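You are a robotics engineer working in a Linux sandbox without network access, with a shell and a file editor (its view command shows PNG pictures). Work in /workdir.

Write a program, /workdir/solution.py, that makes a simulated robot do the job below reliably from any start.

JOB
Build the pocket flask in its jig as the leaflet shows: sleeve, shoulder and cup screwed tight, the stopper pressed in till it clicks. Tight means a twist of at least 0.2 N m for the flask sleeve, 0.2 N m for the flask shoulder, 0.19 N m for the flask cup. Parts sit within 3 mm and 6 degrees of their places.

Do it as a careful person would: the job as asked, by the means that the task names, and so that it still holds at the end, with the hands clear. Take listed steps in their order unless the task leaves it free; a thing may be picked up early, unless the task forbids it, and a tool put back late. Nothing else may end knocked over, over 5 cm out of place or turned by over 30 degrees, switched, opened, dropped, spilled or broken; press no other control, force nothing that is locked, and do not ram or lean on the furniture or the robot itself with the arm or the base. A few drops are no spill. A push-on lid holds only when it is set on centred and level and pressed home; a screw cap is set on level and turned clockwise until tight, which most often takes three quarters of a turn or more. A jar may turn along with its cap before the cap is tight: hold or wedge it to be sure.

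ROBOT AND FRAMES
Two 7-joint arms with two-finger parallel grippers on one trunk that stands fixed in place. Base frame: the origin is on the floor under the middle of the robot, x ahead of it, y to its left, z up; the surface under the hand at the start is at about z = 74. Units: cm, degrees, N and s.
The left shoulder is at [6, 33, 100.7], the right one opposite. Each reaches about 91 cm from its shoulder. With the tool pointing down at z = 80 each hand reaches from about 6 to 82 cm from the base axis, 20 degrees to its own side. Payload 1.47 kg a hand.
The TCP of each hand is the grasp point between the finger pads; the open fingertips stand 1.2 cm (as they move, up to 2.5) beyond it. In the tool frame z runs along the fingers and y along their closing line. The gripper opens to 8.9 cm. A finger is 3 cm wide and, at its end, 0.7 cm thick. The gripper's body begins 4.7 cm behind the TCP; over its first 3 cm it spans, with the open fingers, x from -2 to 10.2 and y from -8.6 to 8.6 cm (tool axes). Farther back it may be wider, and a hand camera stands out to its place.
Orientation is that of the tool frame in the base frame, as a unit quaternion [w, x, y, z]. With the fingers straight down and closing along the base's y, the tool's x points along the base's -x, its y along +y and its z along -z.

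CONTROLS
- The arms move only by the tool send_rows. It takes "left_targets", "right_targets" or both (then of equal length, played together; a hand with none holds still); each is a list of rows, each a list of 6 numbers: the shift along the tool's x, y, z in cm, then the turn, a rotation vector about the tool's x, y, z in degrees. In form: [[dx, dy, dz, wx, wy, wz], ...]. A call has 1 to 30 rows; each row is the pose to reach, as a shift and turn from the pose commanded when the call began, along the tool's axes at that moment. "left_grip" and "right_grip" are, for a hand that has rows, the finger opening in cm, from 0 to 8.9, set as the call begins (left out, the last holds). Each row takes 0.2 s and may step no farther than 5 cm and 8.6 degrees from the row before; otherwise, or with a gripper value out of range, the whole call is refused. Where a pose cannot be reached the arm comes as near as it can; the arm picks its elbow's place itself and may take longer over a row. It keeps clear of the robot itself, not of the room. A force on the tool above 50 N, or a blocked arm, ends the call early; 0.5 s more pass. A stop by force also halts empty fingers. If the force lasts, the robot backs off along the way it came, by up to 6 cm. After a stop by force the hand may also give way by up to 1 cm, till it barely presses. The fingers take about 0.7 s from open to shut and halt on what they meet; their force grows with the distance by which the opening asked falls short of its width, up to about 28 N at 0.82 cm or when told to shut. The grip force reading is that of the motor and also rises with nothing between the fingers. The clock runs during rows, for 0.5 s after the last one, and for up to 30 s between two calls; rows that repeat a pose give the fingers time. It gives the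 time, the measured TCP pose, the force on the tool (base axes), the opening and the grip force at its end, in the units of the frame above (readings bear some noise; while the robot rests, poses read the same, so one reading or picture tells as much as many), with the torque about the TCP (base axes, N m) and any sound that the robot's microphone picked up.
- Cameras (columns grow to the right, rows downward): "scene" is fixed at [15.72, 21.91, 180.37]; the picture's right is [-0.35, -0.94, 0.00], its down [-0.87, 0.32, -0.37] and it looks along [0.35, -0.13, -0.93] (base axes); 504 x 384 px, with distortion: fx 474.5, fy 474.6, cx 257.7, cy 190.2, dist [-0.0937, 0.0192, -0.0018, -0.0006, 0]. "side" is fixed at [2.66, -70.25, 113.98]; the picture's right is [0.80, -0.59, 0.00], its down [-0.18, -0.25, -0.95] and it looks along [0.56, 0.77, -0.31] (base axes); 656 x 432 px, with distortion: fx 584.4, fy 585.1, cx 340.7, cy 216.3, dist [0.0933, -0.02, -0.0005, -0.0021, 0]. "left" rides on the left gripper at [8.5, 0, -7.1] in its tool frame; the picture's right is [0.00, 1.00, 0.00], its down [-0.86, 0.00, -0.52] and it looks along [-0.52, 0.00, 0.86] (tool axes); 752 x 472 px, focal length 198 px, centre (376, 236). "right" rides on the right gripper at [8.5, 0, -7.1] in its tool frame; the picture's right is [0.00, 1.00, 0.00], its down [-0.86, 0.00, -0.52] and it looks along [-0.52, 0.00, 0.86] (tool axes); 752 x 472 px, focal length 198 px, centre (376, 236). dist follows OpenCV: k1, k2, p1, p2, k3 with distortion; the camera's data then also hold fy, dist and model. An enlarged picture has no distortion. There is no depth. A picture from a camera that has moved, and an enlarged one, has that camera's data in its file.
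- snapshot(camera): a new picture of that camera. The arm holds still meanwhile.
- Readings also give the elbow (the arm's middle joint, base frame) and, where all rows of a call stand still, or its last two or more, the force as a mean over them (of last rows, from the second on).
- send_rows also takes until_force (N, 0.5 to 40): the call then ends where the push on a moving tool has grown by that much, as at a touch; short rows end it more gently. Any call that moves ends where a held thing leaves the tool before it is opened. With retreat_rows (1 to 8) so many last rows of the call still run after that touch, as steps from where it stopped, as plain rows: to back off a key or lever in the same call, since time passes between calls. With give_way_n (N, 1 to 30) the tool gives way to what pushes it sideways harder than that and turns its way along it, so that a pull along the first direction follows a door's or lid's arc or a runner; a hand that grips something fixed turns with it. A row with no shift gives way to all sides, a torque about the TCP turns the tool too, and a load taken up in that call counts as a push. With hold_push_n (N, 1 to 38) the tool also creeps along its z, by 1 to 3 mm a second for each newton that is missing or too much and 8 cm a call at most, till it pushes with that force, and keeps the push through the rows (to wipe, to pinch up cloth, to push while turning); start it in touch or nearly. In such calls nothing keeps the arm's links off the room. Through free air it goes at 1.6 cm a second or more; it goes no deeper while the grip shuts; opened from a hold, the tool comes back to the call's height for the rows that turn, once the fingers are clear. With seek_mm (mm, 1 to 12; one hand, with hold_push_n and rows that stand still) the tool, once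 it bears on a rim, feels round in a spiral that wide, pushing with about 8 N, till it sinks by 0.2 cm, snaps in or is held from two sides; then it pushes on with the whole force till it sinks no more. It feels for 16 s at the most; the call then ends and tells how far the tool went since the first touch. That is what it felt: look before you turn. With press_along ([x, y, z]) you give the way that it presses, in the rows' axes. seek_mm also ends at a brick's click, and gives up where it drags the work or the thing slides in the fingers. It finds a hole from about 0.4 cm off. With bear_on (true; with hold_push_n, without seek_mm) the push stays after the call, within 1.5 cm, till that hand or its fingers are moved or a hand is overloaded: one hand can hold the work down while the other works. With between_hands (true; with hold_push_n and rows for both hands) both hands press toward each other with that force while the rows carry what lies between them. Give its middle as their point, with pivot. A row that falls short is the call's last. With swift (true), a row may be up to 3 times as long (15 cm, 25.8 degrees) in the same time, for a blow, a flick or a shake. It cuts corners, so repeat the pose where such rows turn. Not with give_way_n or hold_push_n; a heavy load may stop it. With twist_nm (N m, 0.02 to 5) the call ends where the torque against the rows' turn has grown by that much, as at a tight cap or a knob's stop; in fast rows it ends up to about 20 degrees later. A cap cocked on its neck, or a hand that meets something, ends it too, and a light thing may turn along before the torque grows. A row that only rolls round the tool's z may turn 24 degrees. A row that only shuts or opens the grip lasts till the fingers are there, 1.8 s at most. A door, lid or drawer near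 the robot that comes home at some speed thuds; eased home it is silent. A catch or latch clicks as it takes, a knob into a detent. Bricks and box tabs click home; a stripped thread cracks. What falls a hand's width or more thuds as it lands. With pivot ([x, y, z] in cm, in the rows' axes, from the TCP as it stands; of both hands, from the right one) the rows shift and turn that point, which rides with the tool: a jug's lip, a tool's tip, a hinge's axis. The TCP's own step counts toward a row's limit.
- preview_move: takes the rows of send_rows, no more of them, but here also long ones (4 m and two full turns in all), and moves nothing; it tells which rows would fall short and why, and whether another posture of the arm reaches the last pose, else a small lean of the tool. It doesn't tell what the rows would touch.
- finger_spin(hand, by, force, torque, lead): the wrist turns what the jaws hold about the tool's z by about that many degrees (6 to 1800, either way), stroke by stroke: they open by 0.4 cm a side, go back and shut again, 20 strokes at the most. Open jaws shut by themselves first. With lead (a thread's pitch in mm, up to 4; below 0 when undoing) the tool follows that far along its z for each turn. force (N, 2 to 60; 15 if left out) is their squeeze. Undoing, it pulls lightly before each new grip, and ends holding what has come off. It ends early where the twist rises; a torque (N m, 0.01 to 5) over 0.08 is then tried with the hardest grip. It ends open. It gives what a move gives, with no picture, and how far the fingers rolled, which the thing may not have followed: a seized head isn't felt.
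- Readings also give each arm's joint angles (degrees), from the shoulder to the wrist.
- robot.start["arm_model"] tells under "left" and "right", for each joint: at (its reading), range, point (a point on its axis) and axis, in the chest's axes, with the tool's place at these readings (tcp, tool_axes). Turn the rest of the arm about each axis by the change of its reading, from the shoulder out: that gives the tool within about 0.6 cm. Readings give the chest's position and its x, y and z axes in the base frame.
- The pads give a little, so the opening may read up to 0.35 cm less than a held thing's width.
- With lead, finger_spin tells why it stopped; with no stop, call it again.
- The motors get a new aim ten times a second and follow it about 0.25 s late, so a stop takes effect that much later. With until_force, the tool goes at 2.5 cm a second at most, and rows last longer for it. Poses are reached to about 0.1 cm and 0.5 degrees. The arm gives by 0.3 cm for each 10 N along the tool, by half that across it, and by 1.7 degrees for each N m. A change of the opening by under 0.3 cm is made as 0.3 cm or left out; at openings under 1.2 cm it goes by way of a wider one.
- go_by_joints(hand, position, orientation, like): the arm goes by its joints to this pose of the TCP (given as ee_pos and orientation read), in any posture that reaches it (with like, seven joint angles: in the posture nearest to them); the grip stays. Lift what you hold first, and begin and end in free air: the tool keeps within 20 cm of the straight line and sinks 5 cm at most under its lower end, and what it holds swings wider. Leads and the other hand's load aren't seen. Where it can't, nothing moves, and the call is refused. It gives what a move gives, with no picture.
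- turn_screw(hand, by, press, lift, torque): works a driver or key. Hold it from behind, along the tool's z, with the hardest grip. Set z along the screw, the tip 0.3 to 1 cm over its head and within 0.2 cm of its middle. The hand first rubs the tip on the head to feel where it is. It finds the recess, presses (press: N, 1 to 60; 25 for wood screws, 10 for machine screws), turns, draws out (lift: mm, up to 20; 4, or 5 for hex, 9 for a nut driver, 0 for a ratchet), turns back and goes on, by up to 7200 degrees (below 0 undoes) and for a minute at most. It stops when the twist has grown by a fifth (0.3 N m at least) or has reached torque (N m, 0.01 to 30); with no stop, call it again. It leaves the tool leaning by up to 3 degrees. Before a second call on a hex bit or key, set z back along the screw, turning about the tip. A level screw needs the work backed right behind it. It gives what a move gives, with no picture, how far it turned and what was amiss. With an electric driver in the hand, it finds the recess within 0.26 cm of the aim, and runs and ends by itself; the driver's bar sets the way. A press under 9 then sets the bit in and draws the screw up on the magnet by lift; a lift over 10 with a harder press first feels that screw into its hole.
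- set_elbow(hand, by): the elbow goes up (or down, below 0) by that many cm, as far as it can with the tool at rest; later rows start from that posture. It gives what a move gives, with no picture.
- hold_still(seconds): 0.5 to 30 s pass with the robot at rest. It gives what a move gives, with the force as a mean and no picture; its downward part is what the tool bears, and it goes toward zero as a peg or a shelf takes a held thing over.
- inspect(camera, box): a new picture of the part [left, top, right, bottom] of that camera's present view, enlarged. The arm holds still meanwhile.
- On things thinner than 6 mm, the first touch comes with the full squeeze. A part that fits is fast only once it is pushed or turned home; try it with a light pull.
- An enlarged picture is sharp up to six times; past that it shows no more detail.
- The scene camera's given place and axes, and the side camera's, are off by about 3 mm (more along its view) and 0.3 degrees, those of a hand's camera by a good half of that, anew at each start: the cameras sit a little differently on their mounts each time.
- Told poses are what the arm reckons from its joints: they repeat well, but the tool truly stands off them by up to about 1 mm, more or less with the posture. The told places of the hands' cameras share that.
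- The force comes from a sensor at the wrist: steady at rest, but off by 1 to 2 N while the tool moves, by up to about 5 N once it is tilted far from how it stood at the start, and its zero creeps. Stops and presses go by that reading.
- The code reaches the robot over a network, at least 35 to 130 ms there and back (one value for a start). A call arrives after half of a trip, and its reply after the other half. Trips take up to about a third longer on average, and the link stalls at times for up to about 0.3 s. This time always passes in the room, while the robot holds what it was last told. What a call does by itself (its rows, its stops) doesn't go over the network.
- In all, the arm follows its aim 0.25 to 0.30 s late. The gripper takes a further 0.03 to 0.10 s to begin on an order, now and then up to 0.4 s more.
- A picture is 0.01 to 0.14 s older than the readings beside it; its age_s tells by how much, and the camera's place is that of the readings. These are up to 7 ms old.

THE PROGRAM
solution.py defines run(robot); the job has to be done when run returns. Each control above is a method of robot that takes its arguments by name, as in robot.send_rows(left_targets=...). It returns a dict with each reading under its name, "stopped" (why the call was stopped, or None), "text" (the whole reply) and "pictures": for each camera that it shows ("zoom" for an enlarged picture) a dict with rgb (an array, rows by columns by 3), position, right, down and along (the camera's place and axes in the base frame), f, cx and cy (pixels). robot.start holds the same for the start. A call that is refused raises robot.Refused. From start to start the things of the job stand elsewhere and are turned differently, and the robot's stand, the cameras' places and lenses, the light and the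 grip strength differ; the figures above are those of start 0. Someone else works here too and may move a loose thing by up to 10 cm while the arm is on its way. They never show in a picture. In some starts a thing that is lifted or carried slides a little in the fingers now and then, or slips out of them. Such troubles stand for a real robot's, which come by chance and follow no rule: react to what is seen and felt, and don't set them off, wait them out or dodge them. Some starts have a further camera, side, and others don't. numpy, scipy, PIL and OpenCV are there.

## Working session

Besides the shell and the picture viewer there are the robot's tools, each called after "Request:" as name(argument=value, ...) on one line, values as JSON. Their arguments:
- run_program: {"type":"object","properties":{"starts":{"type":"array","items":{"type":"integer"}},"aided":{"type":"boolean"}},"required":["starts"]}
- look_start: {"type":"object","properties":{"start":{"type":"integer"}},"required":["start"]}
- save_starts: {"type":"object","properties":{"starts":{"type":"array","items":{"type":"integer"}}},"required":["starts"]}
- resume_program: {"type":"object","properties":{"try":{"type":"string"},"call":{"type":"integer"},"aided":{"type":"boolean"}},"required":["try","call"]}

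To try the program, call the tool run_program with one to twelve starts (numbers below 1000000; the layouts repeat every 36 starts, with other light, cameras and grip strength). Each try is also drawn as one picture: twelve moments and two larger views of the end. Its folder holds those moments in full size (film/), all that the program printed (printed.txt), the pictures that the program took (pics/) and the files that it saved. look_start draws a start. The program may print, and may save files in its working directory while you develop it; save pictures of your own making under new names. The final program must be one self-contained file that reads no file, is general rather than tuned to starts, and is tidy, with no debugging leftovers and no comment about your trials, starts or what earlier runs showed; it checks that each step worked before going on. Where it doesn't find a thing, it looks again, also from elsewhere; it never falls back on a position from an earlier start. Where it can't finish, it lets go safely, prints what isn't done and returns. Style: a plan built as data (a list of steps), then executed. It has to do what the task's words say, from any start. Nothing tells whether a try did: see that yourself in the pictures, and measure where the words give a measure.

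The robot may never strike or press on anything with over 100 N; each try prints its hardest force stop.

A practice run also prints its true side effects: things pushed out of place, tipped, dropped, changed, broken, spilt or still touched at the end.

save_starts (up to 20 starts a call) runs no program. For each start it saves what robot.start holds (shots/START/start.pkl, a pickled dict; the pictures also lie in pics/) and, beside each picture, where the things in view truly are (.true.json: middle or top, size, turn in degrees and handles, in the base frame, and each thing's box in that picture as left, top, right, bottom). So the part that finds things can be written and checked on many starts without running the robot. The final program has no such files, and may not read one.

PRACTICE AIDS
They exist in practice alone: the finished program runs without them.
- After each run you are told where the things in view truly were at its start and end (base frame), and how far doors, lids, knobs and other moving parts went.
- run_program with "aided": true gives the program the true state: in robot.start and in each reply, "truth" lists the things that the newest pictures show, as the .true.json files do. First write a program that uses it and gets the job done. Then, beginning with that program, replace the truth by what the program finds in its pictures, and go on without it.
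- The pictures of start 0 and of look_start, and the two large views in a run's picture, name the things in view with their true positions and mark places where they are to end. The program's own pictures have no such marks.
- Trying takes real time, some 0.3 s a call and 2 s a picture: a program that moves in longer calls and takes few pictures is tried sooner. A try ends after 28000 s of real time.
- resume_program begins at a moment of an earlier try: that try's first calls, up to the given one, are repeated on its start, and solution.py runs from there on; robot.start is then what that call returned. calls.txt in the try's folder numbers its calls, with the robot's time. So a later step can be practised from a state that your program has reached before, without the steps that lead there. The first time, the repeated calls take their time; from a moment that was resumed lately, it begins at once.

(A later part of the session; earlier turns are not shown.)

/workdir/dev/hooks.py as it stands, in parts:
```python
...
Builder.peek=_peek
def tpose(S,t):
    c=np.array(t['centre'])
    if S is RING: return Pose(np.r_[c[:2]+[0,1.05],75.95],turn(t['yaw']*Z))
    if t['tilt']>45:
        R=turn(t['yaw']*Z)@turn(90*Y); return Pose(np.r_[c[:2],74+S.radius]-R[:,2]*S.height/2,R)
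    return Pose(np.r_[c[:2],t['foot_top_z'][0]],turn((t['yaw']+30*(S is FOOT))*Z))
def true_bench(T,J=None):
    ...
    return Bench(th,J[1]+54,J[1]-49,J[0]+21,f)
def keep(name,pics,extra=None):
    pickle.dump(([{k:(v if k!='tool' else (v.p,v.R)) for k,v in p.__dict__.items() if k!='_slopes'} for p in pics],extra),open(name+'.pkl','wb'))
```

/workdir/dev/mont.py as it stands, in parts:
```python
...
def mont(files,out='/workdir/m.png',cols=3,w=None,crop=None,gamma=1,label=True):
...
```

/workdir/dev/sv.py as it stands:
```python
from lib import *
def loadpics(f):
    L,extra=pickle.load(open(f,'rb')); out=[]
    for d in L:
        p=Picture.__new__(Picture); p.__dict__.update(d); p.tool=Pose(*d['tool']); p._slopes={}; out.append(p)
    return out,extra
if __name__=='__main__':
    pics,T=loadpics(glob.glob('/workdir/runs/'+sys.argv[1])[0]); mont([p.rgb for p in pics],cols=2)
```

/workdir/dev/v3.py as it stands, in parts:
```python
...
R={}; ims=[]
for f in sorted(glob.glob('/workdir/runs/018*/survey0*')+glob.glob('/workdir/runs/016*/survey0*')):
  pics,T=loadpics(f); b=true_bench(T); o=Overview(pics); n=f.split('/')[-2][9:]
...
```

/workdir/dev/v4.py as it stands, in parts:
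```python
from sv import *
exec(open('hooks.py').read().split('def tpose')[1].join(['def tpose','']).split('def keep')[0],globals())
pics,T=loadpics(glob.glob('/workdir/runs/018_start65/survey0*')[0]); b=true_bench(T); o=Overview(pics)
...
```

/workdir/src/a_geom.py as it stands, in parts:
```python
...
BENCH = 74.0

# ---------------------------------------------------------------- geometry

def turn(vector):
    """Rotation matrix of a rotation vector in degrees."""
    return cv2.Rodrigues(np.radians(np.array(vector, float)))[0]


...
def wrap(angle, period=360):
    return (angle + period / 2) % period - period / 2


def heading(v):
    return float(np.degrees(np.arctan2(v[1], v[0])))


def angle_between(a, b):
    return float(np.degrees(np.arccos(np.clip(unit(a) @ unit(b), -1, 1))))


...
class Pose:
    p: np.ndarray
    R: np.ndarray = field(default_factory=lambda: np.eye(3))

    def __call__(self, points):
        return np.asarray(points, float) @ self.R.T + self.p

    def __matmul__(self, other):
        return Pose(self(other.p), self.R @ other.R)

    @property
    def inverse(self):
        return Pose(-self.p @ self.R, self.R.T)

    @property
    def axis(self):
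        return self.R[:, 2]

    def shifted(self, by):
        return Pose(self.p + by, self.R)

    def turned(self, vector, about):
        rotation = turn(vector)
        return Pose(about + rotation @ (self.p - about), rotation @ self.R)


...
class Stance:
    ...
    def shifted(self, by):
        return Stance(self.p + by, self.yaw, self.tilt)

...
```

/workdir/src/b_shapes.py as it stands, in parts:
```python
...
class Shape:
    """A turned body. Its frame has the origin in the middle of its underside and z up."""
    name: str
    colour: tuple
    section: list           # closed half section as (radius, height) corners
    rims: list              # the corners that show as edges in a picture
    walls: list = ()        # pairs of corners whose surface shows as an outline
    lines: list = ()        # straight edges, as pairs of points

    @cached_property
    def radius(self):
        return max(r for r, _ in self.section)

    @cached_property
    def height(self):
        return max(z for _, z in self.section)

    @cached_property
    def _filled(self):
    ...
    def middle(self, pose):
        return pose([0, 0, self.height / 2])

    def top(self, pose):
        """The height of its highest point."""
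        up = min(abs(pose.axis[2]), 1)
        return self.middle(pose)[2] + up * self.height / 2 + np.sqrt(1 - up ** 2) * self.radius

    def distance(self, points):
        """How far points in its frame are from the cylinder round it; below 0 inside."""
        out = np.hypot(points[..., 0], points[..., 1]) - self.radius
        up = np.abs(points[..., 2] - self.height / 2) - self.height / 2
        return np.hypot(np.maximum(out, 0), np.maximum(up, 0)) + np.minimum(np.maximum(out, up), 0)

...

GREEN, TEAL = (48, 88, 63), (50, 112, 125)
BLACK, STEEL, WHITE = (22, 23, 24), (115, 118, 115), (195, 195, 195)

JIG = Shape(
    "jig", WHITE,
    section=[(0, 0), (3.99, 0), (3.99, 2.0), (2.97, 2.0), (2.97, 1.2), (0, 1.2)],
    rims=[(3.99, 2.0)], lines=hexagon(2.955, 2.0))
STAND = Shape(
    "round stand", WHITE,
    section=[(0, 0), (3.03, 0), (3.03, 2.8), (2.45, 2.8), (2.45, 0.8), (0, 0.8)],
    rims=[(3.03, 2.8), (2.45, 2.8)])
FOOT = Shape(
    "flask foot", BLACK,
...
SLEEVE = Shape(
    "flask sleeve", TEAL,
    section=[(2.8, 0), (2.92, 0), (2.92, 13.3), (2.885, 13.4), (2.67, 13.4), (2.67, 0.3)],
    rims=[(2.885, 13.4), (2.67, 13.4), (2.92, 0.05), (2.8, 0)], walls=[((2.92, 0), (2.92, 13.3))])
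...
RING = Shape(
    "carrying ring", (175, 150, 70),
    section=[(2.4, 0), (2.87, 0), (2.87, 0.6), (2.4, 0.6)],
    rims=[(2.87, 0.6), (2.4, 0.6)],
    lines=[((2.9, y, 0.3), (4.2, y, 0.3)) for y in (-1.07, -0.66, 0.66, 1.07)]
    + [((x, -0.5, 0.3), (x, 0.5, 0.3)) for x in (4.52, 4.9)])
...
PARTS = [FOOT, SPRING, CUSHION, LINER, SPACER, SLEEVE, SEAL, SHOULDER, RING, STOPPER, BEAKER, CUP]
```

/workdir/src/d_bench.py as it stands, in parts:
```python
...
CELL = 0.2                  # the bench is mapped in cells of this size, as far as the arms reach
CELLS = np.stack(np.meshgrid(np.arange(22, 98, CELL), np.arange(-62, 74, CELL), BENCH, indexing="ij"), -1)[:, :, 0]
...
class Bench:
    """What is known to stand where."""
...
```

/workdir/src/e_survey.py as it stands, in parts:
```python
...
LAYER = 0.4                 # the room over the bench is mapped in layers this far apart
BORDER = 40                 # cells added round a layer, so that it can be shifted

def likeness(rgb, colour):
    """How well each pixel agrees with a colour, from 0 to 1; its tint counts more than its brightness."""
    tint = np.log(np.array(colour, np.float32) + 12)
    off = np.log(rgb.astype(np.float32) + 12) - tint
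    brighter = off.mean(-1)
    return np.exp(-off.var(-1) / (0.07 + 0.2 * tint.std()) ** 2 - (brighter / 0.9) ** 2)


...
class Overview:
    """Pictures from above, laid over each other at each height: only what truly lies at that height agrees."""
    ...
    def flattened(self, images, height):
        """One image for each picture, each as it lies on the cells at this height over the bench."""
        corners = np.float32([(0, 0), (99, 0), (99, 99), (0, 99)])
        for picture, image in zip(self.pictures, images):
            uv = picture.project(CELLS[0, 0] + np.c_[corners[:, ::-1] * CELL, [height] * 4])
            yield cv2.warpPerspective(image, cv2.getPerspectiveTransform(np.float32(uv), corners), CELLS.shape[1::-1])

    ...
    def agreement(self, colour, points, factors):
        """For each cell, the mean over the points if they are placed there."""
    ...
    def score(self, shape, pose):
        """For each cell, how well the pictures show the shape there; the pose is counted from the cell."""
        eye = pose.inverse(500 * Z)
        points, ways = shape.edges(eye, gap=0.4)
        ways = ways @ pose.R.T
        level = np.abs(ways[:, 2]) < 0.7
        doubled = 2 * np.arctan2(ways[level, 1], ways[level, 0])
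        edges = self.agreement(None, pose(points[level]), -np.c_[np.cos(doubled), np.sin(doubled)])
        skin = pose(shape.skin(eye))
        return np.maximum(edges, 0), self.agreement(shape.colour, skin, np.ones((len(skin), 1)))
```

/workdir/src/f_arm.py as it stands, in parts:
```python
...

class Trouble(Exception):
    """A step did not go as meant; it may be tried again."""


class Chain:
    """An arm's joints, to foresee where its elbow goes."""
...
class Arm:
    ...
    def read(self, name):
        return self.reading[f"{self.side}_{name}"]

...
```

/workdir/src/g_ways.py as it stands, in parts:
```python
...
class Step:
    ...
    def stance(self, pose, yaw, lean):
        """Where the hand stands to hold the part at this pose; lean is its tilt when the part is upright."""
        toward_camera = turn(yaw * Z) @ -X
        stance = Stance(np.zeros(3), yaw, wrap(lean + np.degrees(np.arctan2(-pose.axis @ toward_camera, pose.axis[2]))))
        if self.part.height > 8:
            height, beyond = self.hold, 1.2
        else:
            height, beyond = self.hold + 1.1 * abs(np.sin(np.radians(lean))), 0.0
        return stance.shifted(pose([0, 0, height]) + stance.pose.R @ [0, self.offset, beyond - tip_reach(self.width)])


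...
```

```bash
cd /workdir; python3 - <<'E'
p='src/b_shapes.py'; s=open(p).read()
s=s.replace('''FOOT = Shape(''','''BOSS = Shape("boss for the carrying ring", WHITE, section=[(0, 0), (2.25, 0), (2.25, 2.8), (0, 2.8)], rims=[(2.25, 2.8)])
PEG = Shape("peg", WHITE, section=[(0, 0), (0.75, 0), (0.75, 1.6), (0, 1.6)], rims=[(0.75, 1.6)])
FIXTURES = [JIG, STAND, BOSS, PEG]

FOOT = Shape(''',1)
open(p,'w').write(s)
p='src/e_survey.py'; s=open(p).read()
a=s.index('        return np.maximum(edges, 0), self.agreement')
s=s[:a]+'''        return np.maximum(edges, 0) * self.agreement(shape.colour, skin, np.ones((len(skin), 1)))

    @cached_property
    def covered(self):
        """The cells at which no picture shows the bare green mat."""
        green = [likeness(picture.rgb, GREEN) * (self.weight > 0) for picture in self.pictures]
        return np.max(list(self.flattened(green, 0)), axis=0) < 0.4


def patches(mask, long, wide):
    """What is left of a mask over the cells where a rectangle of this size fits in."""
    size = np.ones((int(long / CELL) | 1, int(wide / CELL) | 1), np.uint8)
    return cv2.morphologyEx(mask.astype(np.uint8), cv2.MORPH_OPEN, size) > 0


def footprint(shape, pose):
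    """For each cell, its distance from the shape as seen from above."""
    return shape.distance(pose.inverse(CELLS + (shape.middle(pose)[2] - BENCH) * Z))


def resting_poses(shape, any_way):
    """The ways in which a shape may rest, counted from the point under its middle; the odd ones only with any_way."""
    axes = [turn(yaw * Z) for yaw in range(0, {RING: 360, JIG: 60}.get(shape, 1), 10)]
    if any_way or shape is SLEEVE:
        axes += [standing @ turn(180 * X) for standing in axes]
    if shape.long or (any_way and shape.height > 1.5):
        axes += [turn(yaw * Z) @ turn(90 * Y) for yaw in range(0, 180 if shape is SLEEVE else 360, 5 if shape.long else 15)]
    poses = [Pose(-R[:, 2] * shape.height / 2, R) for R in axes]
    return [pose.shifted(shape.top(pose) * Z) for pose in poses]


class Candidates:
    """For each cell, the pose in which a shape is best seen there, and its score."""

    def __init__(self, overview, shape, plates, any_way):
        self.shape, self.poses = shape, []
        self.scores, self.choice = np.zeros(plates.shape, np.float32), np.zeros(plates.shape, int)
        for pose in resting_poses(shape, any_way):
            stands = pose.axis[2] > 0.7
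            if shape in FIXTURES:
                places = [(0, plates)]
            elif stands:
                places = [(0, ~plates), (ON_BOSS if shape is RING else ON_PLATE, 0.7 * plates)]
            else:
                places = [(0, 1 if shape.long else 0.7)]
            for height, chance in places:
                self.poses.append(pose.shifted(height * Z))
                scores = overview.score(shape, self.poses[-1]) * chance
                self.choice[scores > self.scores] = len(self.poses) - 1
                self.scores = np.maximum(self.scores, scores)

    def best(self):
        cell = np.unravel_index(self.scores.argmax(), self.scores.shape)
        return self.poses[self.choice[cell]].shifted(CELLS[cell])

    def rule_out(self, shape, pose):
        """No two things stand in one place, but for the ring on its boss."""
        if {shape, self.shape} != {RING, BOSS}:
            self.scores[footprint(shape, pose) < self.shape.radius - 1.2] = 0


def read_bench(pictures, known, wanted=None, doubted=()):
    """Finds the things that are not known, the wanted one however it lies, and the bounds of the bench.

    Doubted are pairs of a shape and a place at which a closer look did not find it."""
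    overview, things = Overview(pictures), dict(known)
    x, y, covered = CELLS[..., 0], CELLS[..., 1], overview.covered
    plates, beyond = patches(covered, 7, 7), patches(covered, 3, 28)
    mat = patches(~covered, 4, 4)
    if mat.mean() < 0.2:
        raise Trouble("the bench does not show")
    inside = (x > x[mat].min()) & (y < y[mat].max()) & ~ndimage.binary_dilation(beyond, iterations=8)
    searches = [Candidates(overview, shape, plates, shape is wanted) for shape in FIXTURES + PARTS if shape not in known]
    for candidates in searches:
        candidates.scores *= inside
        for shape, pose in known.items():
            candidates.rule_out(shape, pose)
        for shape, place in doubted:
            candidates.scores[(shape is candidates.shape) & (np.linalg.norm((CELLS - place)[..., :2], axis=-1) < 2.5)] /= 2
    while searches:
        surest = max(searches, key=lambda candidates: candidates.scores.max())
        if surest.scores.max() < 0.08:
            break
        searches.remove(surest)
        things[surest.shape] = surest.best()
        survey_note(surest, things)
        for candidates in searches:
            candidates.rule_out(surest.shape, things[surest.shape])
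    if JIG not in things:
        raise Trouble("the jig does not show")
    for shape, pose in things.items():
        if shape in PARTS:
            covered = covered & (footprint(shape, pose) > 0.5)
    ahead, left = (CELLS - things[JIG].p).transpose(2, 0, 1)[:2]
    return Bench(things, wall=y[mat].max(),
                 rack=y[plates & inside & (left < -35)].max(initial=-np.inf),
                 leaflet=x[beyond & (ahead > 12) & (np.abs(left) < 25)].min(initial=np.inf) - 1,
                 flat=np.float32(CELL) * ndimage.distance_transform_edt(~plates & ~patches(covered, 1.4, 1.4)).astype(np.float32))
'''
s=s.replace('''BORDER = 40''','''ON_PLATE, ON_BOSS = 0.8, 1.95   # how high a part stands on a plate, and the carrying ring on its boss
BORDER = 40''')
open(p,'w').write(s)
p='src/b_shapes.py'; s=open(p).read()
s=s.replace('''    @cached_property
    def _filled''','''    @property
    def long(self):
        return self.height > 3 * self.radius

    @cached_property
    def _filled''')
open(p,'w').write(s)
p='src/g_ways.py'; s=open(p).read()
s=s.replace("if self.part.height > 8:","if self.part.long:")
open(p,'w').write(s)
p='src/f_arm.py'; s=open(p).read()
t='''class Trouble(Exception):
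    """A step did not go as meant; it may be tried again."""


'''
s=s.replace(t,''); open(p,'w').write(s)
p='src/a_geom.py'; s=open(p).read()
s=s.replace("# ---------------------------------------------------------------- geometry",t+"# ---------------------------------------------------------------- geometry"); open(p,'w').write(s)
E
cat > dev/v5.py <<'E'
from sv import *
import lib
exec(open('hooks.py').read().split('def tpose')[1].join(['def tpose','']).split('def keep')[0],globals())
ims=[]
for f in sorted(sum([glob.glob('/workdir/runs/'+a) for a in sys.argv[1:]],[])):
  pics,T=loadpics(f); tb=true_bench(T); n=f.split('/')[-2][9:]; N={}
  lib.survey_note=lambda c,things:N.__setitem__(c.shape,c)
  t=time.time(); b=read_bench(pics,{}); J=tb.things[JIG].p; out=[]
  for S,c in N.items():
    for o,po in b.things.items():
        if o is not S: c.rule_out(o,po)
    m=S.middle(b.things[S]); d=np.linalg.norm((CELLS-m)[...,:2],axis=-1); far=c.scores*(d>(6 if S.long else 2.5)); k=np.unravel_index(far.argmax(),far.shape); sc=c.scores[d<.5].max()
    off=np.linalg.norm((m-S.middle(tb.things[S]))) if S in tb.things else 0
    ax=angle_between(b.things[S].axis,tb.things[S].axis) if S in tb.things else 0
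    if S is SLEEVE: ax=min(ax,180-ax)
    if S is RING: ax=abs(wrap(heading(b.things[S].R[:,0])+90))
    if off>.6 or ax>4 or far.max()>.55*sc or sc<.2: out.append('%s off %.1f ax %.0f %.2f/%.2f@%s'%(S.name.split()[-1],off,ax,sc,far.max(),(CELLS[k]-J)[:2].round()))
  print(n,'%.0fs'%(time.time()-t),'wall %.1f rack %.1f leaf %.1f'%(b.wall-J[1],b.rack-J[1],b.leaflet-J[0]),[S.name for S in FIXTURES+PARTS if S not in N],'; '.join(out),flush=True)
  o=Overview(pics); rgb=sum(o.flattened([p.rgb*o.weight[...,None] for p in pics],1.0))/(sum(o.flattened([o.weight]*8,1.0))[...,None]+1e-3); rgb=rgb.astype(np.uint8)
  rgb[(b.flat>0)&(b.flat<.3)]=(255,255,0)
  for S,po in b.things.items(): d=footprint(S,po); rgb[np.abs(d)<.12]=(255,0,255)
  im=np.ascontiguousarray(rgb[::-1,::-1]); cv2.putText(im,n,(4,16),0,.6,(255,255,0),2); ims.append(im)
mont(ims[:9],cols=3)
E
cd dev; (python3 v5.py '016*/survey0*' '018_start3*/survey*' '018_start48/survey*' > /tmp/a.txt 2>&1; cp ../m.png ../m2.png) & sleep 8; python3 v5.py '018_start[567]*/survey*' > /tmp/b.txt 2>&1; wait; cat /tmp/a.txt /tmp/b.txt
```

```text
10 17s wall 53.2 rack -inf leaf 20.3 [] spring off 0.2 ax 0 0.31/0.20@[ 36. -31.]; liner off 16.8 ax 0 0.19/0.18@[  4. -14.]
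16 17s wall 53.2 rack -61.2 leaf 22.3 [] foot off 0.7 ax 0 0.28/0.02@[22. 13.]; liner off 0.1 ax 0 0.27/0.18@[22. 14.]
4 17s wall 53.6 rack -35.2 leaf 20.5 [] spring off 0.4 ax 0 0.29/0.23@[ 36. -30.]; stopper off 0.4 ax 0 0.19/0.09@[  7. -54.]
7 17s wall 53.6 rack -inf leaf 19.5 [] spring off 0.3 ax 0 0.27/0.25@[ 36. -31.]; liner off 0.2 ax 0 0.25/0.17@[19.  8.]
37 16s wall 53.8 rack -58.4 leaf inf ['round stand'] spring off 0.3 ax 0 0.35/0.22@[ 2. 14.]; liner off 0.1 ax 0 0.18/0.15@[  4. -18.]
38 16s wall 53.6 rack -49.0 leaf 20.9 [] spring off 0.2 ax 0 0.32/0.21@[  6. -16.]
48 17s wall 54.4 rack -inf leaf 22.5 [] peg off 0.0 ax 0 0.46/0.27@[-5. -5.]; spring off 0.4 ax 0 0.24/0.15@[ 36. -29.]; liner off 0.2 ax 0 0.19/0.11@[  7. -19.]
57 18s wall 53.8 rack -inf leaf 23.3 [] liner off 0.1 ax 0 0.31/0.18@[23. -6.]; spring off 0.9 ax 0 0.31/0.27@[ 36. -29.]
59 17s wall 53.8 rack -48.6 leaf 21.5 [] spring off 21.6 ax 0 0.51/0.41@[-14. -23.]; peg off 0.0 ax 0 0.29/0.28@[5. 5.]
60 17s wall 54.2 rack -49.0 leaf 19.9 [] spring off 0.2 ax 0 0.36/0.21@[  4. -49.]; liner off 0.2 ax 0 0.33/0.24@[18. 19.]
Traceback (most recent call last):
  File "/workdir/dev/v5.py", line 8, in <module>
    t=time.time(); b=read_bench(pics,{}); J=tb.things[JIG].p; out=[]
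                     ~~~~~~~~~~^^^^^^^^^
  File "/workdir/src/e_survey.py", line 160, in read_bench
    raise Trouble("the jig does not show")
lib.Trouble: the jig does not show
```

```bash
cd /workdir/dev; cat > v6.py <<'E'
from sv import *
ims=[]
for f in sorted(glob.glob('/workdir/runs/018*/survey0*')+glob.glob('/workdir/runs/016*/survey0*'))[:]:
  pics,T=loadpics(f); o=Overview(pics); n=f.split('/')[-2][9:]
  c=o.covered; im=np.dstack([c*120+patches(c,7,7)*130,c*120+patches(c,3,28)*130,c*120]).astype(np.uint8); im[sum(o.flattened([o.weight]*8,0))<.05,2]=255
  im=cv2.resize(np.ascontiguousarray(im[::-1,::-1]),None,fx=.7,fy=.7,interpolation=cv2.INTER_AREA); cv2.putText(im,n,(4,16),0,.6,(255,0,255),2); ims.append(im)
mont(ims,cols=4)
E
python3 v6.py
```

```text
(no output)
```

View /workdir/m.png

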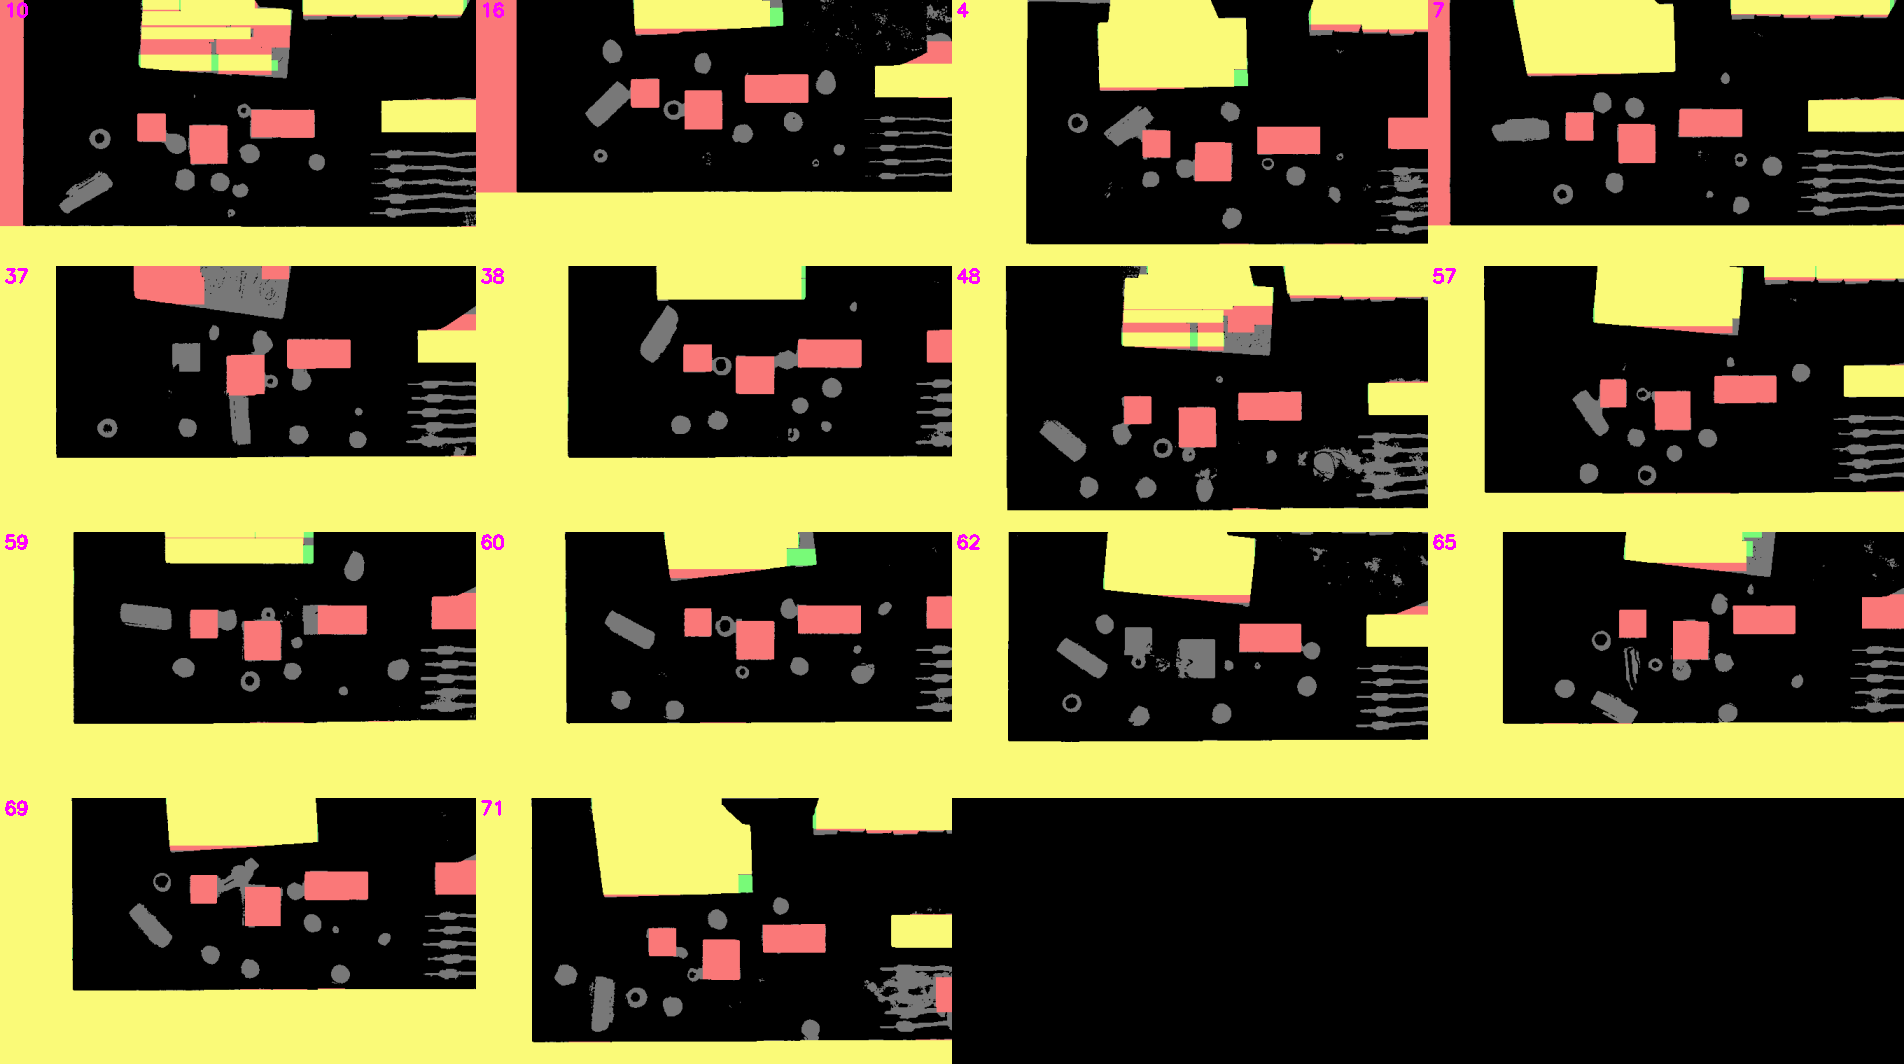

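```bash
cd /workdir; python3 - <<'E'
p='src/e_survey.py'; s=open(p).read()
a=s.index("        green = [likeness(picture.rgb, GREEN)"); b=s.index("def patches")
s=s[:a]+'''        greens = []
        for picture in self.pictures:
            red, green, blue = cv2.split(cv2.GaussianBlur(picture.rgb.astype(np.float32), (0, 0), 1))
            greens.append((green - np.maximum(red, blue)) / (green + 15) * (self.weight > 0))
        return ~patches(np.max(list(self.flattened(greens, 0)), axis=0) > 0.1, 1)


'''+s[b:]
s=s.replace('''def patches(mask, long, wide):
    """What is left of a mask over the cells where a rectangle of this size fits in."""
    size = np.ones((int(long / CELL) | 1, int(wide / CELL) | 1), np.uint8)
    return cv2.morphologyEx(mask.astype(np.uint8), cv2.MORPH_OPEN, size) > 0
''','''def patches(mask, size):
    """What is left of a mask over the cells where a square of this size fits in."""
    return cv2.morphologyEx(mask.astype(np.uint8), cv2.MORPH_OPEN, np.ones([int(size / CELL) | 1] * 2, np.uint8)) > 0


def distance_to(mask):
    return (CELL * ndimage.distance_transform_edt(~mask)).astype(np.float32)
''')
a=s.index("    plates, beyond = patches"); b=s.index("    searches = [")
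s=s[:a]+'''    solid = patches(covered, 7)
    plates = ndimage.binary_fill_holes(~solid) & solid     # the rest reaches out of the map
    if solid.mean() > 0.8:
        raise Trouble("the bench does not show")
    beyond = solid & ~plates
    inside = distance_to(beyond) > 1.5
'''+s[b:]
a=s.index("    return Bench(things, wall")
s=s[:a]+'''    return Bench(things, wall=y[patches(~covered, 4)].max(),
                 rack=y[beyond & (left < -35) & (np.abs(ahead) < 18)].max(initial=-np.inf),
                 leaflet=x[beyond & (ahead > 12) & (np.abs(left) < 25)].min(initial=np.inf),
                 flat=distance_to(solid | patches(covered, 1.4)))
'''
s=s.replace("places = [(0, 1 if shape.long else 0.7)]","places = [(0, ~plates * (1 if shape.long else 0.7))]")
open(p,'w').write(s)
p='src/b_shapes.py'; s=open(p).read()
s=s.replace('GREEN, TEAL = (48, 88, 63), (50, 112, 125)\nBLACK, STEEL, WHITE = (22, 23, 24), (115, 118, 115), (195, 195, 195)','BLACK, STEEL, WHITE, TEAL = (22, 23, 24), (115, 118, 115), (195, 195, 195), (50, 112, 125)')
open(p,'w').write(s)
E
cd dev; (python3 v5.py '016*/survey0*' '018_start3*/survey*' '018_start48/survey*' > /tmp/a.txt 2>&1; cp ../m.png ../m2.png) & sleep 15; python3 v5.py '018_start[567]*/survey*' > /tmp/b.txt 2>&1; wait; cat /tmp/a.txt /tmp/b.txt
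```

```text
10 17s wall 53.4 rack -49.2 leaf 19.7 [] spring off 0.2 ax 0 0.31/0.22@[ 36. -43.]; liner off 16.8 ax 0 0.19/0.17@[12.  3.]
16 17s wall 53.2 rack -49.0 leaf 21.7 [] foot off 0.7 ax 0 0.28/0.01@[14. 24.]
4 17s wall 53.8 rack -49.8 leaf 20.7 [] spring off 0.4 ax 0 0.29/0.20@[ 36. -28.]; stopper off 0.4 ax 0 0.19/0.02@[ 14. -60.]
7 17s wall 53.6 rack -48.8 leaf 19.9 [] spring off 0.3 ax 0 0.27/0.18@[ 35. -28.]; liner off 0.2 ax 0 0.25/0.17@[19.  8.]
37 17s wall 54.0 rack -49.8 leaf 17.3 ['round stand'] spring off 0.3 ax 0 0.35/0.22@[ 2. 14.]; liner off 0.1 ax 0 0.18/0.09@[ 4. 16.]
38 17s wall 53.6 rack -49.0 leaf 22.1 [] spring off 0.2 ax 0 0.32/0.21@[  6. -16.]
48 17s wall 54.4 rack -49.4 leaf 21.5 [] peg off 0.0 ax 0 0.46/0.27@[-5. -5.]; spring off 0.4 ax 0 0.24/0.18@[-4.  5.]; liner off 0.2 ax 0 0.19/0.09@[-6.  0.]
57 18s wall 53.8 rack -49.0 leaf 22.3 [] spring off 0.9 ax 0 0.31/0.20@[ 36. -27.]
59 17s wall 53.8 rack -48.6 leaf 22.5 [] 
60 17s wall 54.4 rack -49.0 leaf 18.3 [] 
62 17s wall 53.6 rack -48.6 leaf 16.1 [] 
65 17s wall 53.6 rack -49.2 leaf 19.7 [] sleeve off 0.1 ax 88 0.45/0.11@[-21.  16.]; liner off 0.1 ax 90 0.32/0.11@[ 18. -16.]; spring off 0.0 ax 0 0.21/0.13@[ 2. 19.]
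69 17s wall 54.4 rack -49.6 leaf 16.5 [] liner off 0.7 ax 91 0.22/0.12@[ 1. -9.]; seal off 0.4 ax 0 0.13/0.12@[-4. -4.]
71 18s wall 54.0 rack -49.0 leaf 18.5 [] peg off 0.0 ax 0 0.55/0.33@[ 5. -5.]; spring off 0.4 ax 0 0.21/0.17@[-4.  5.]
```

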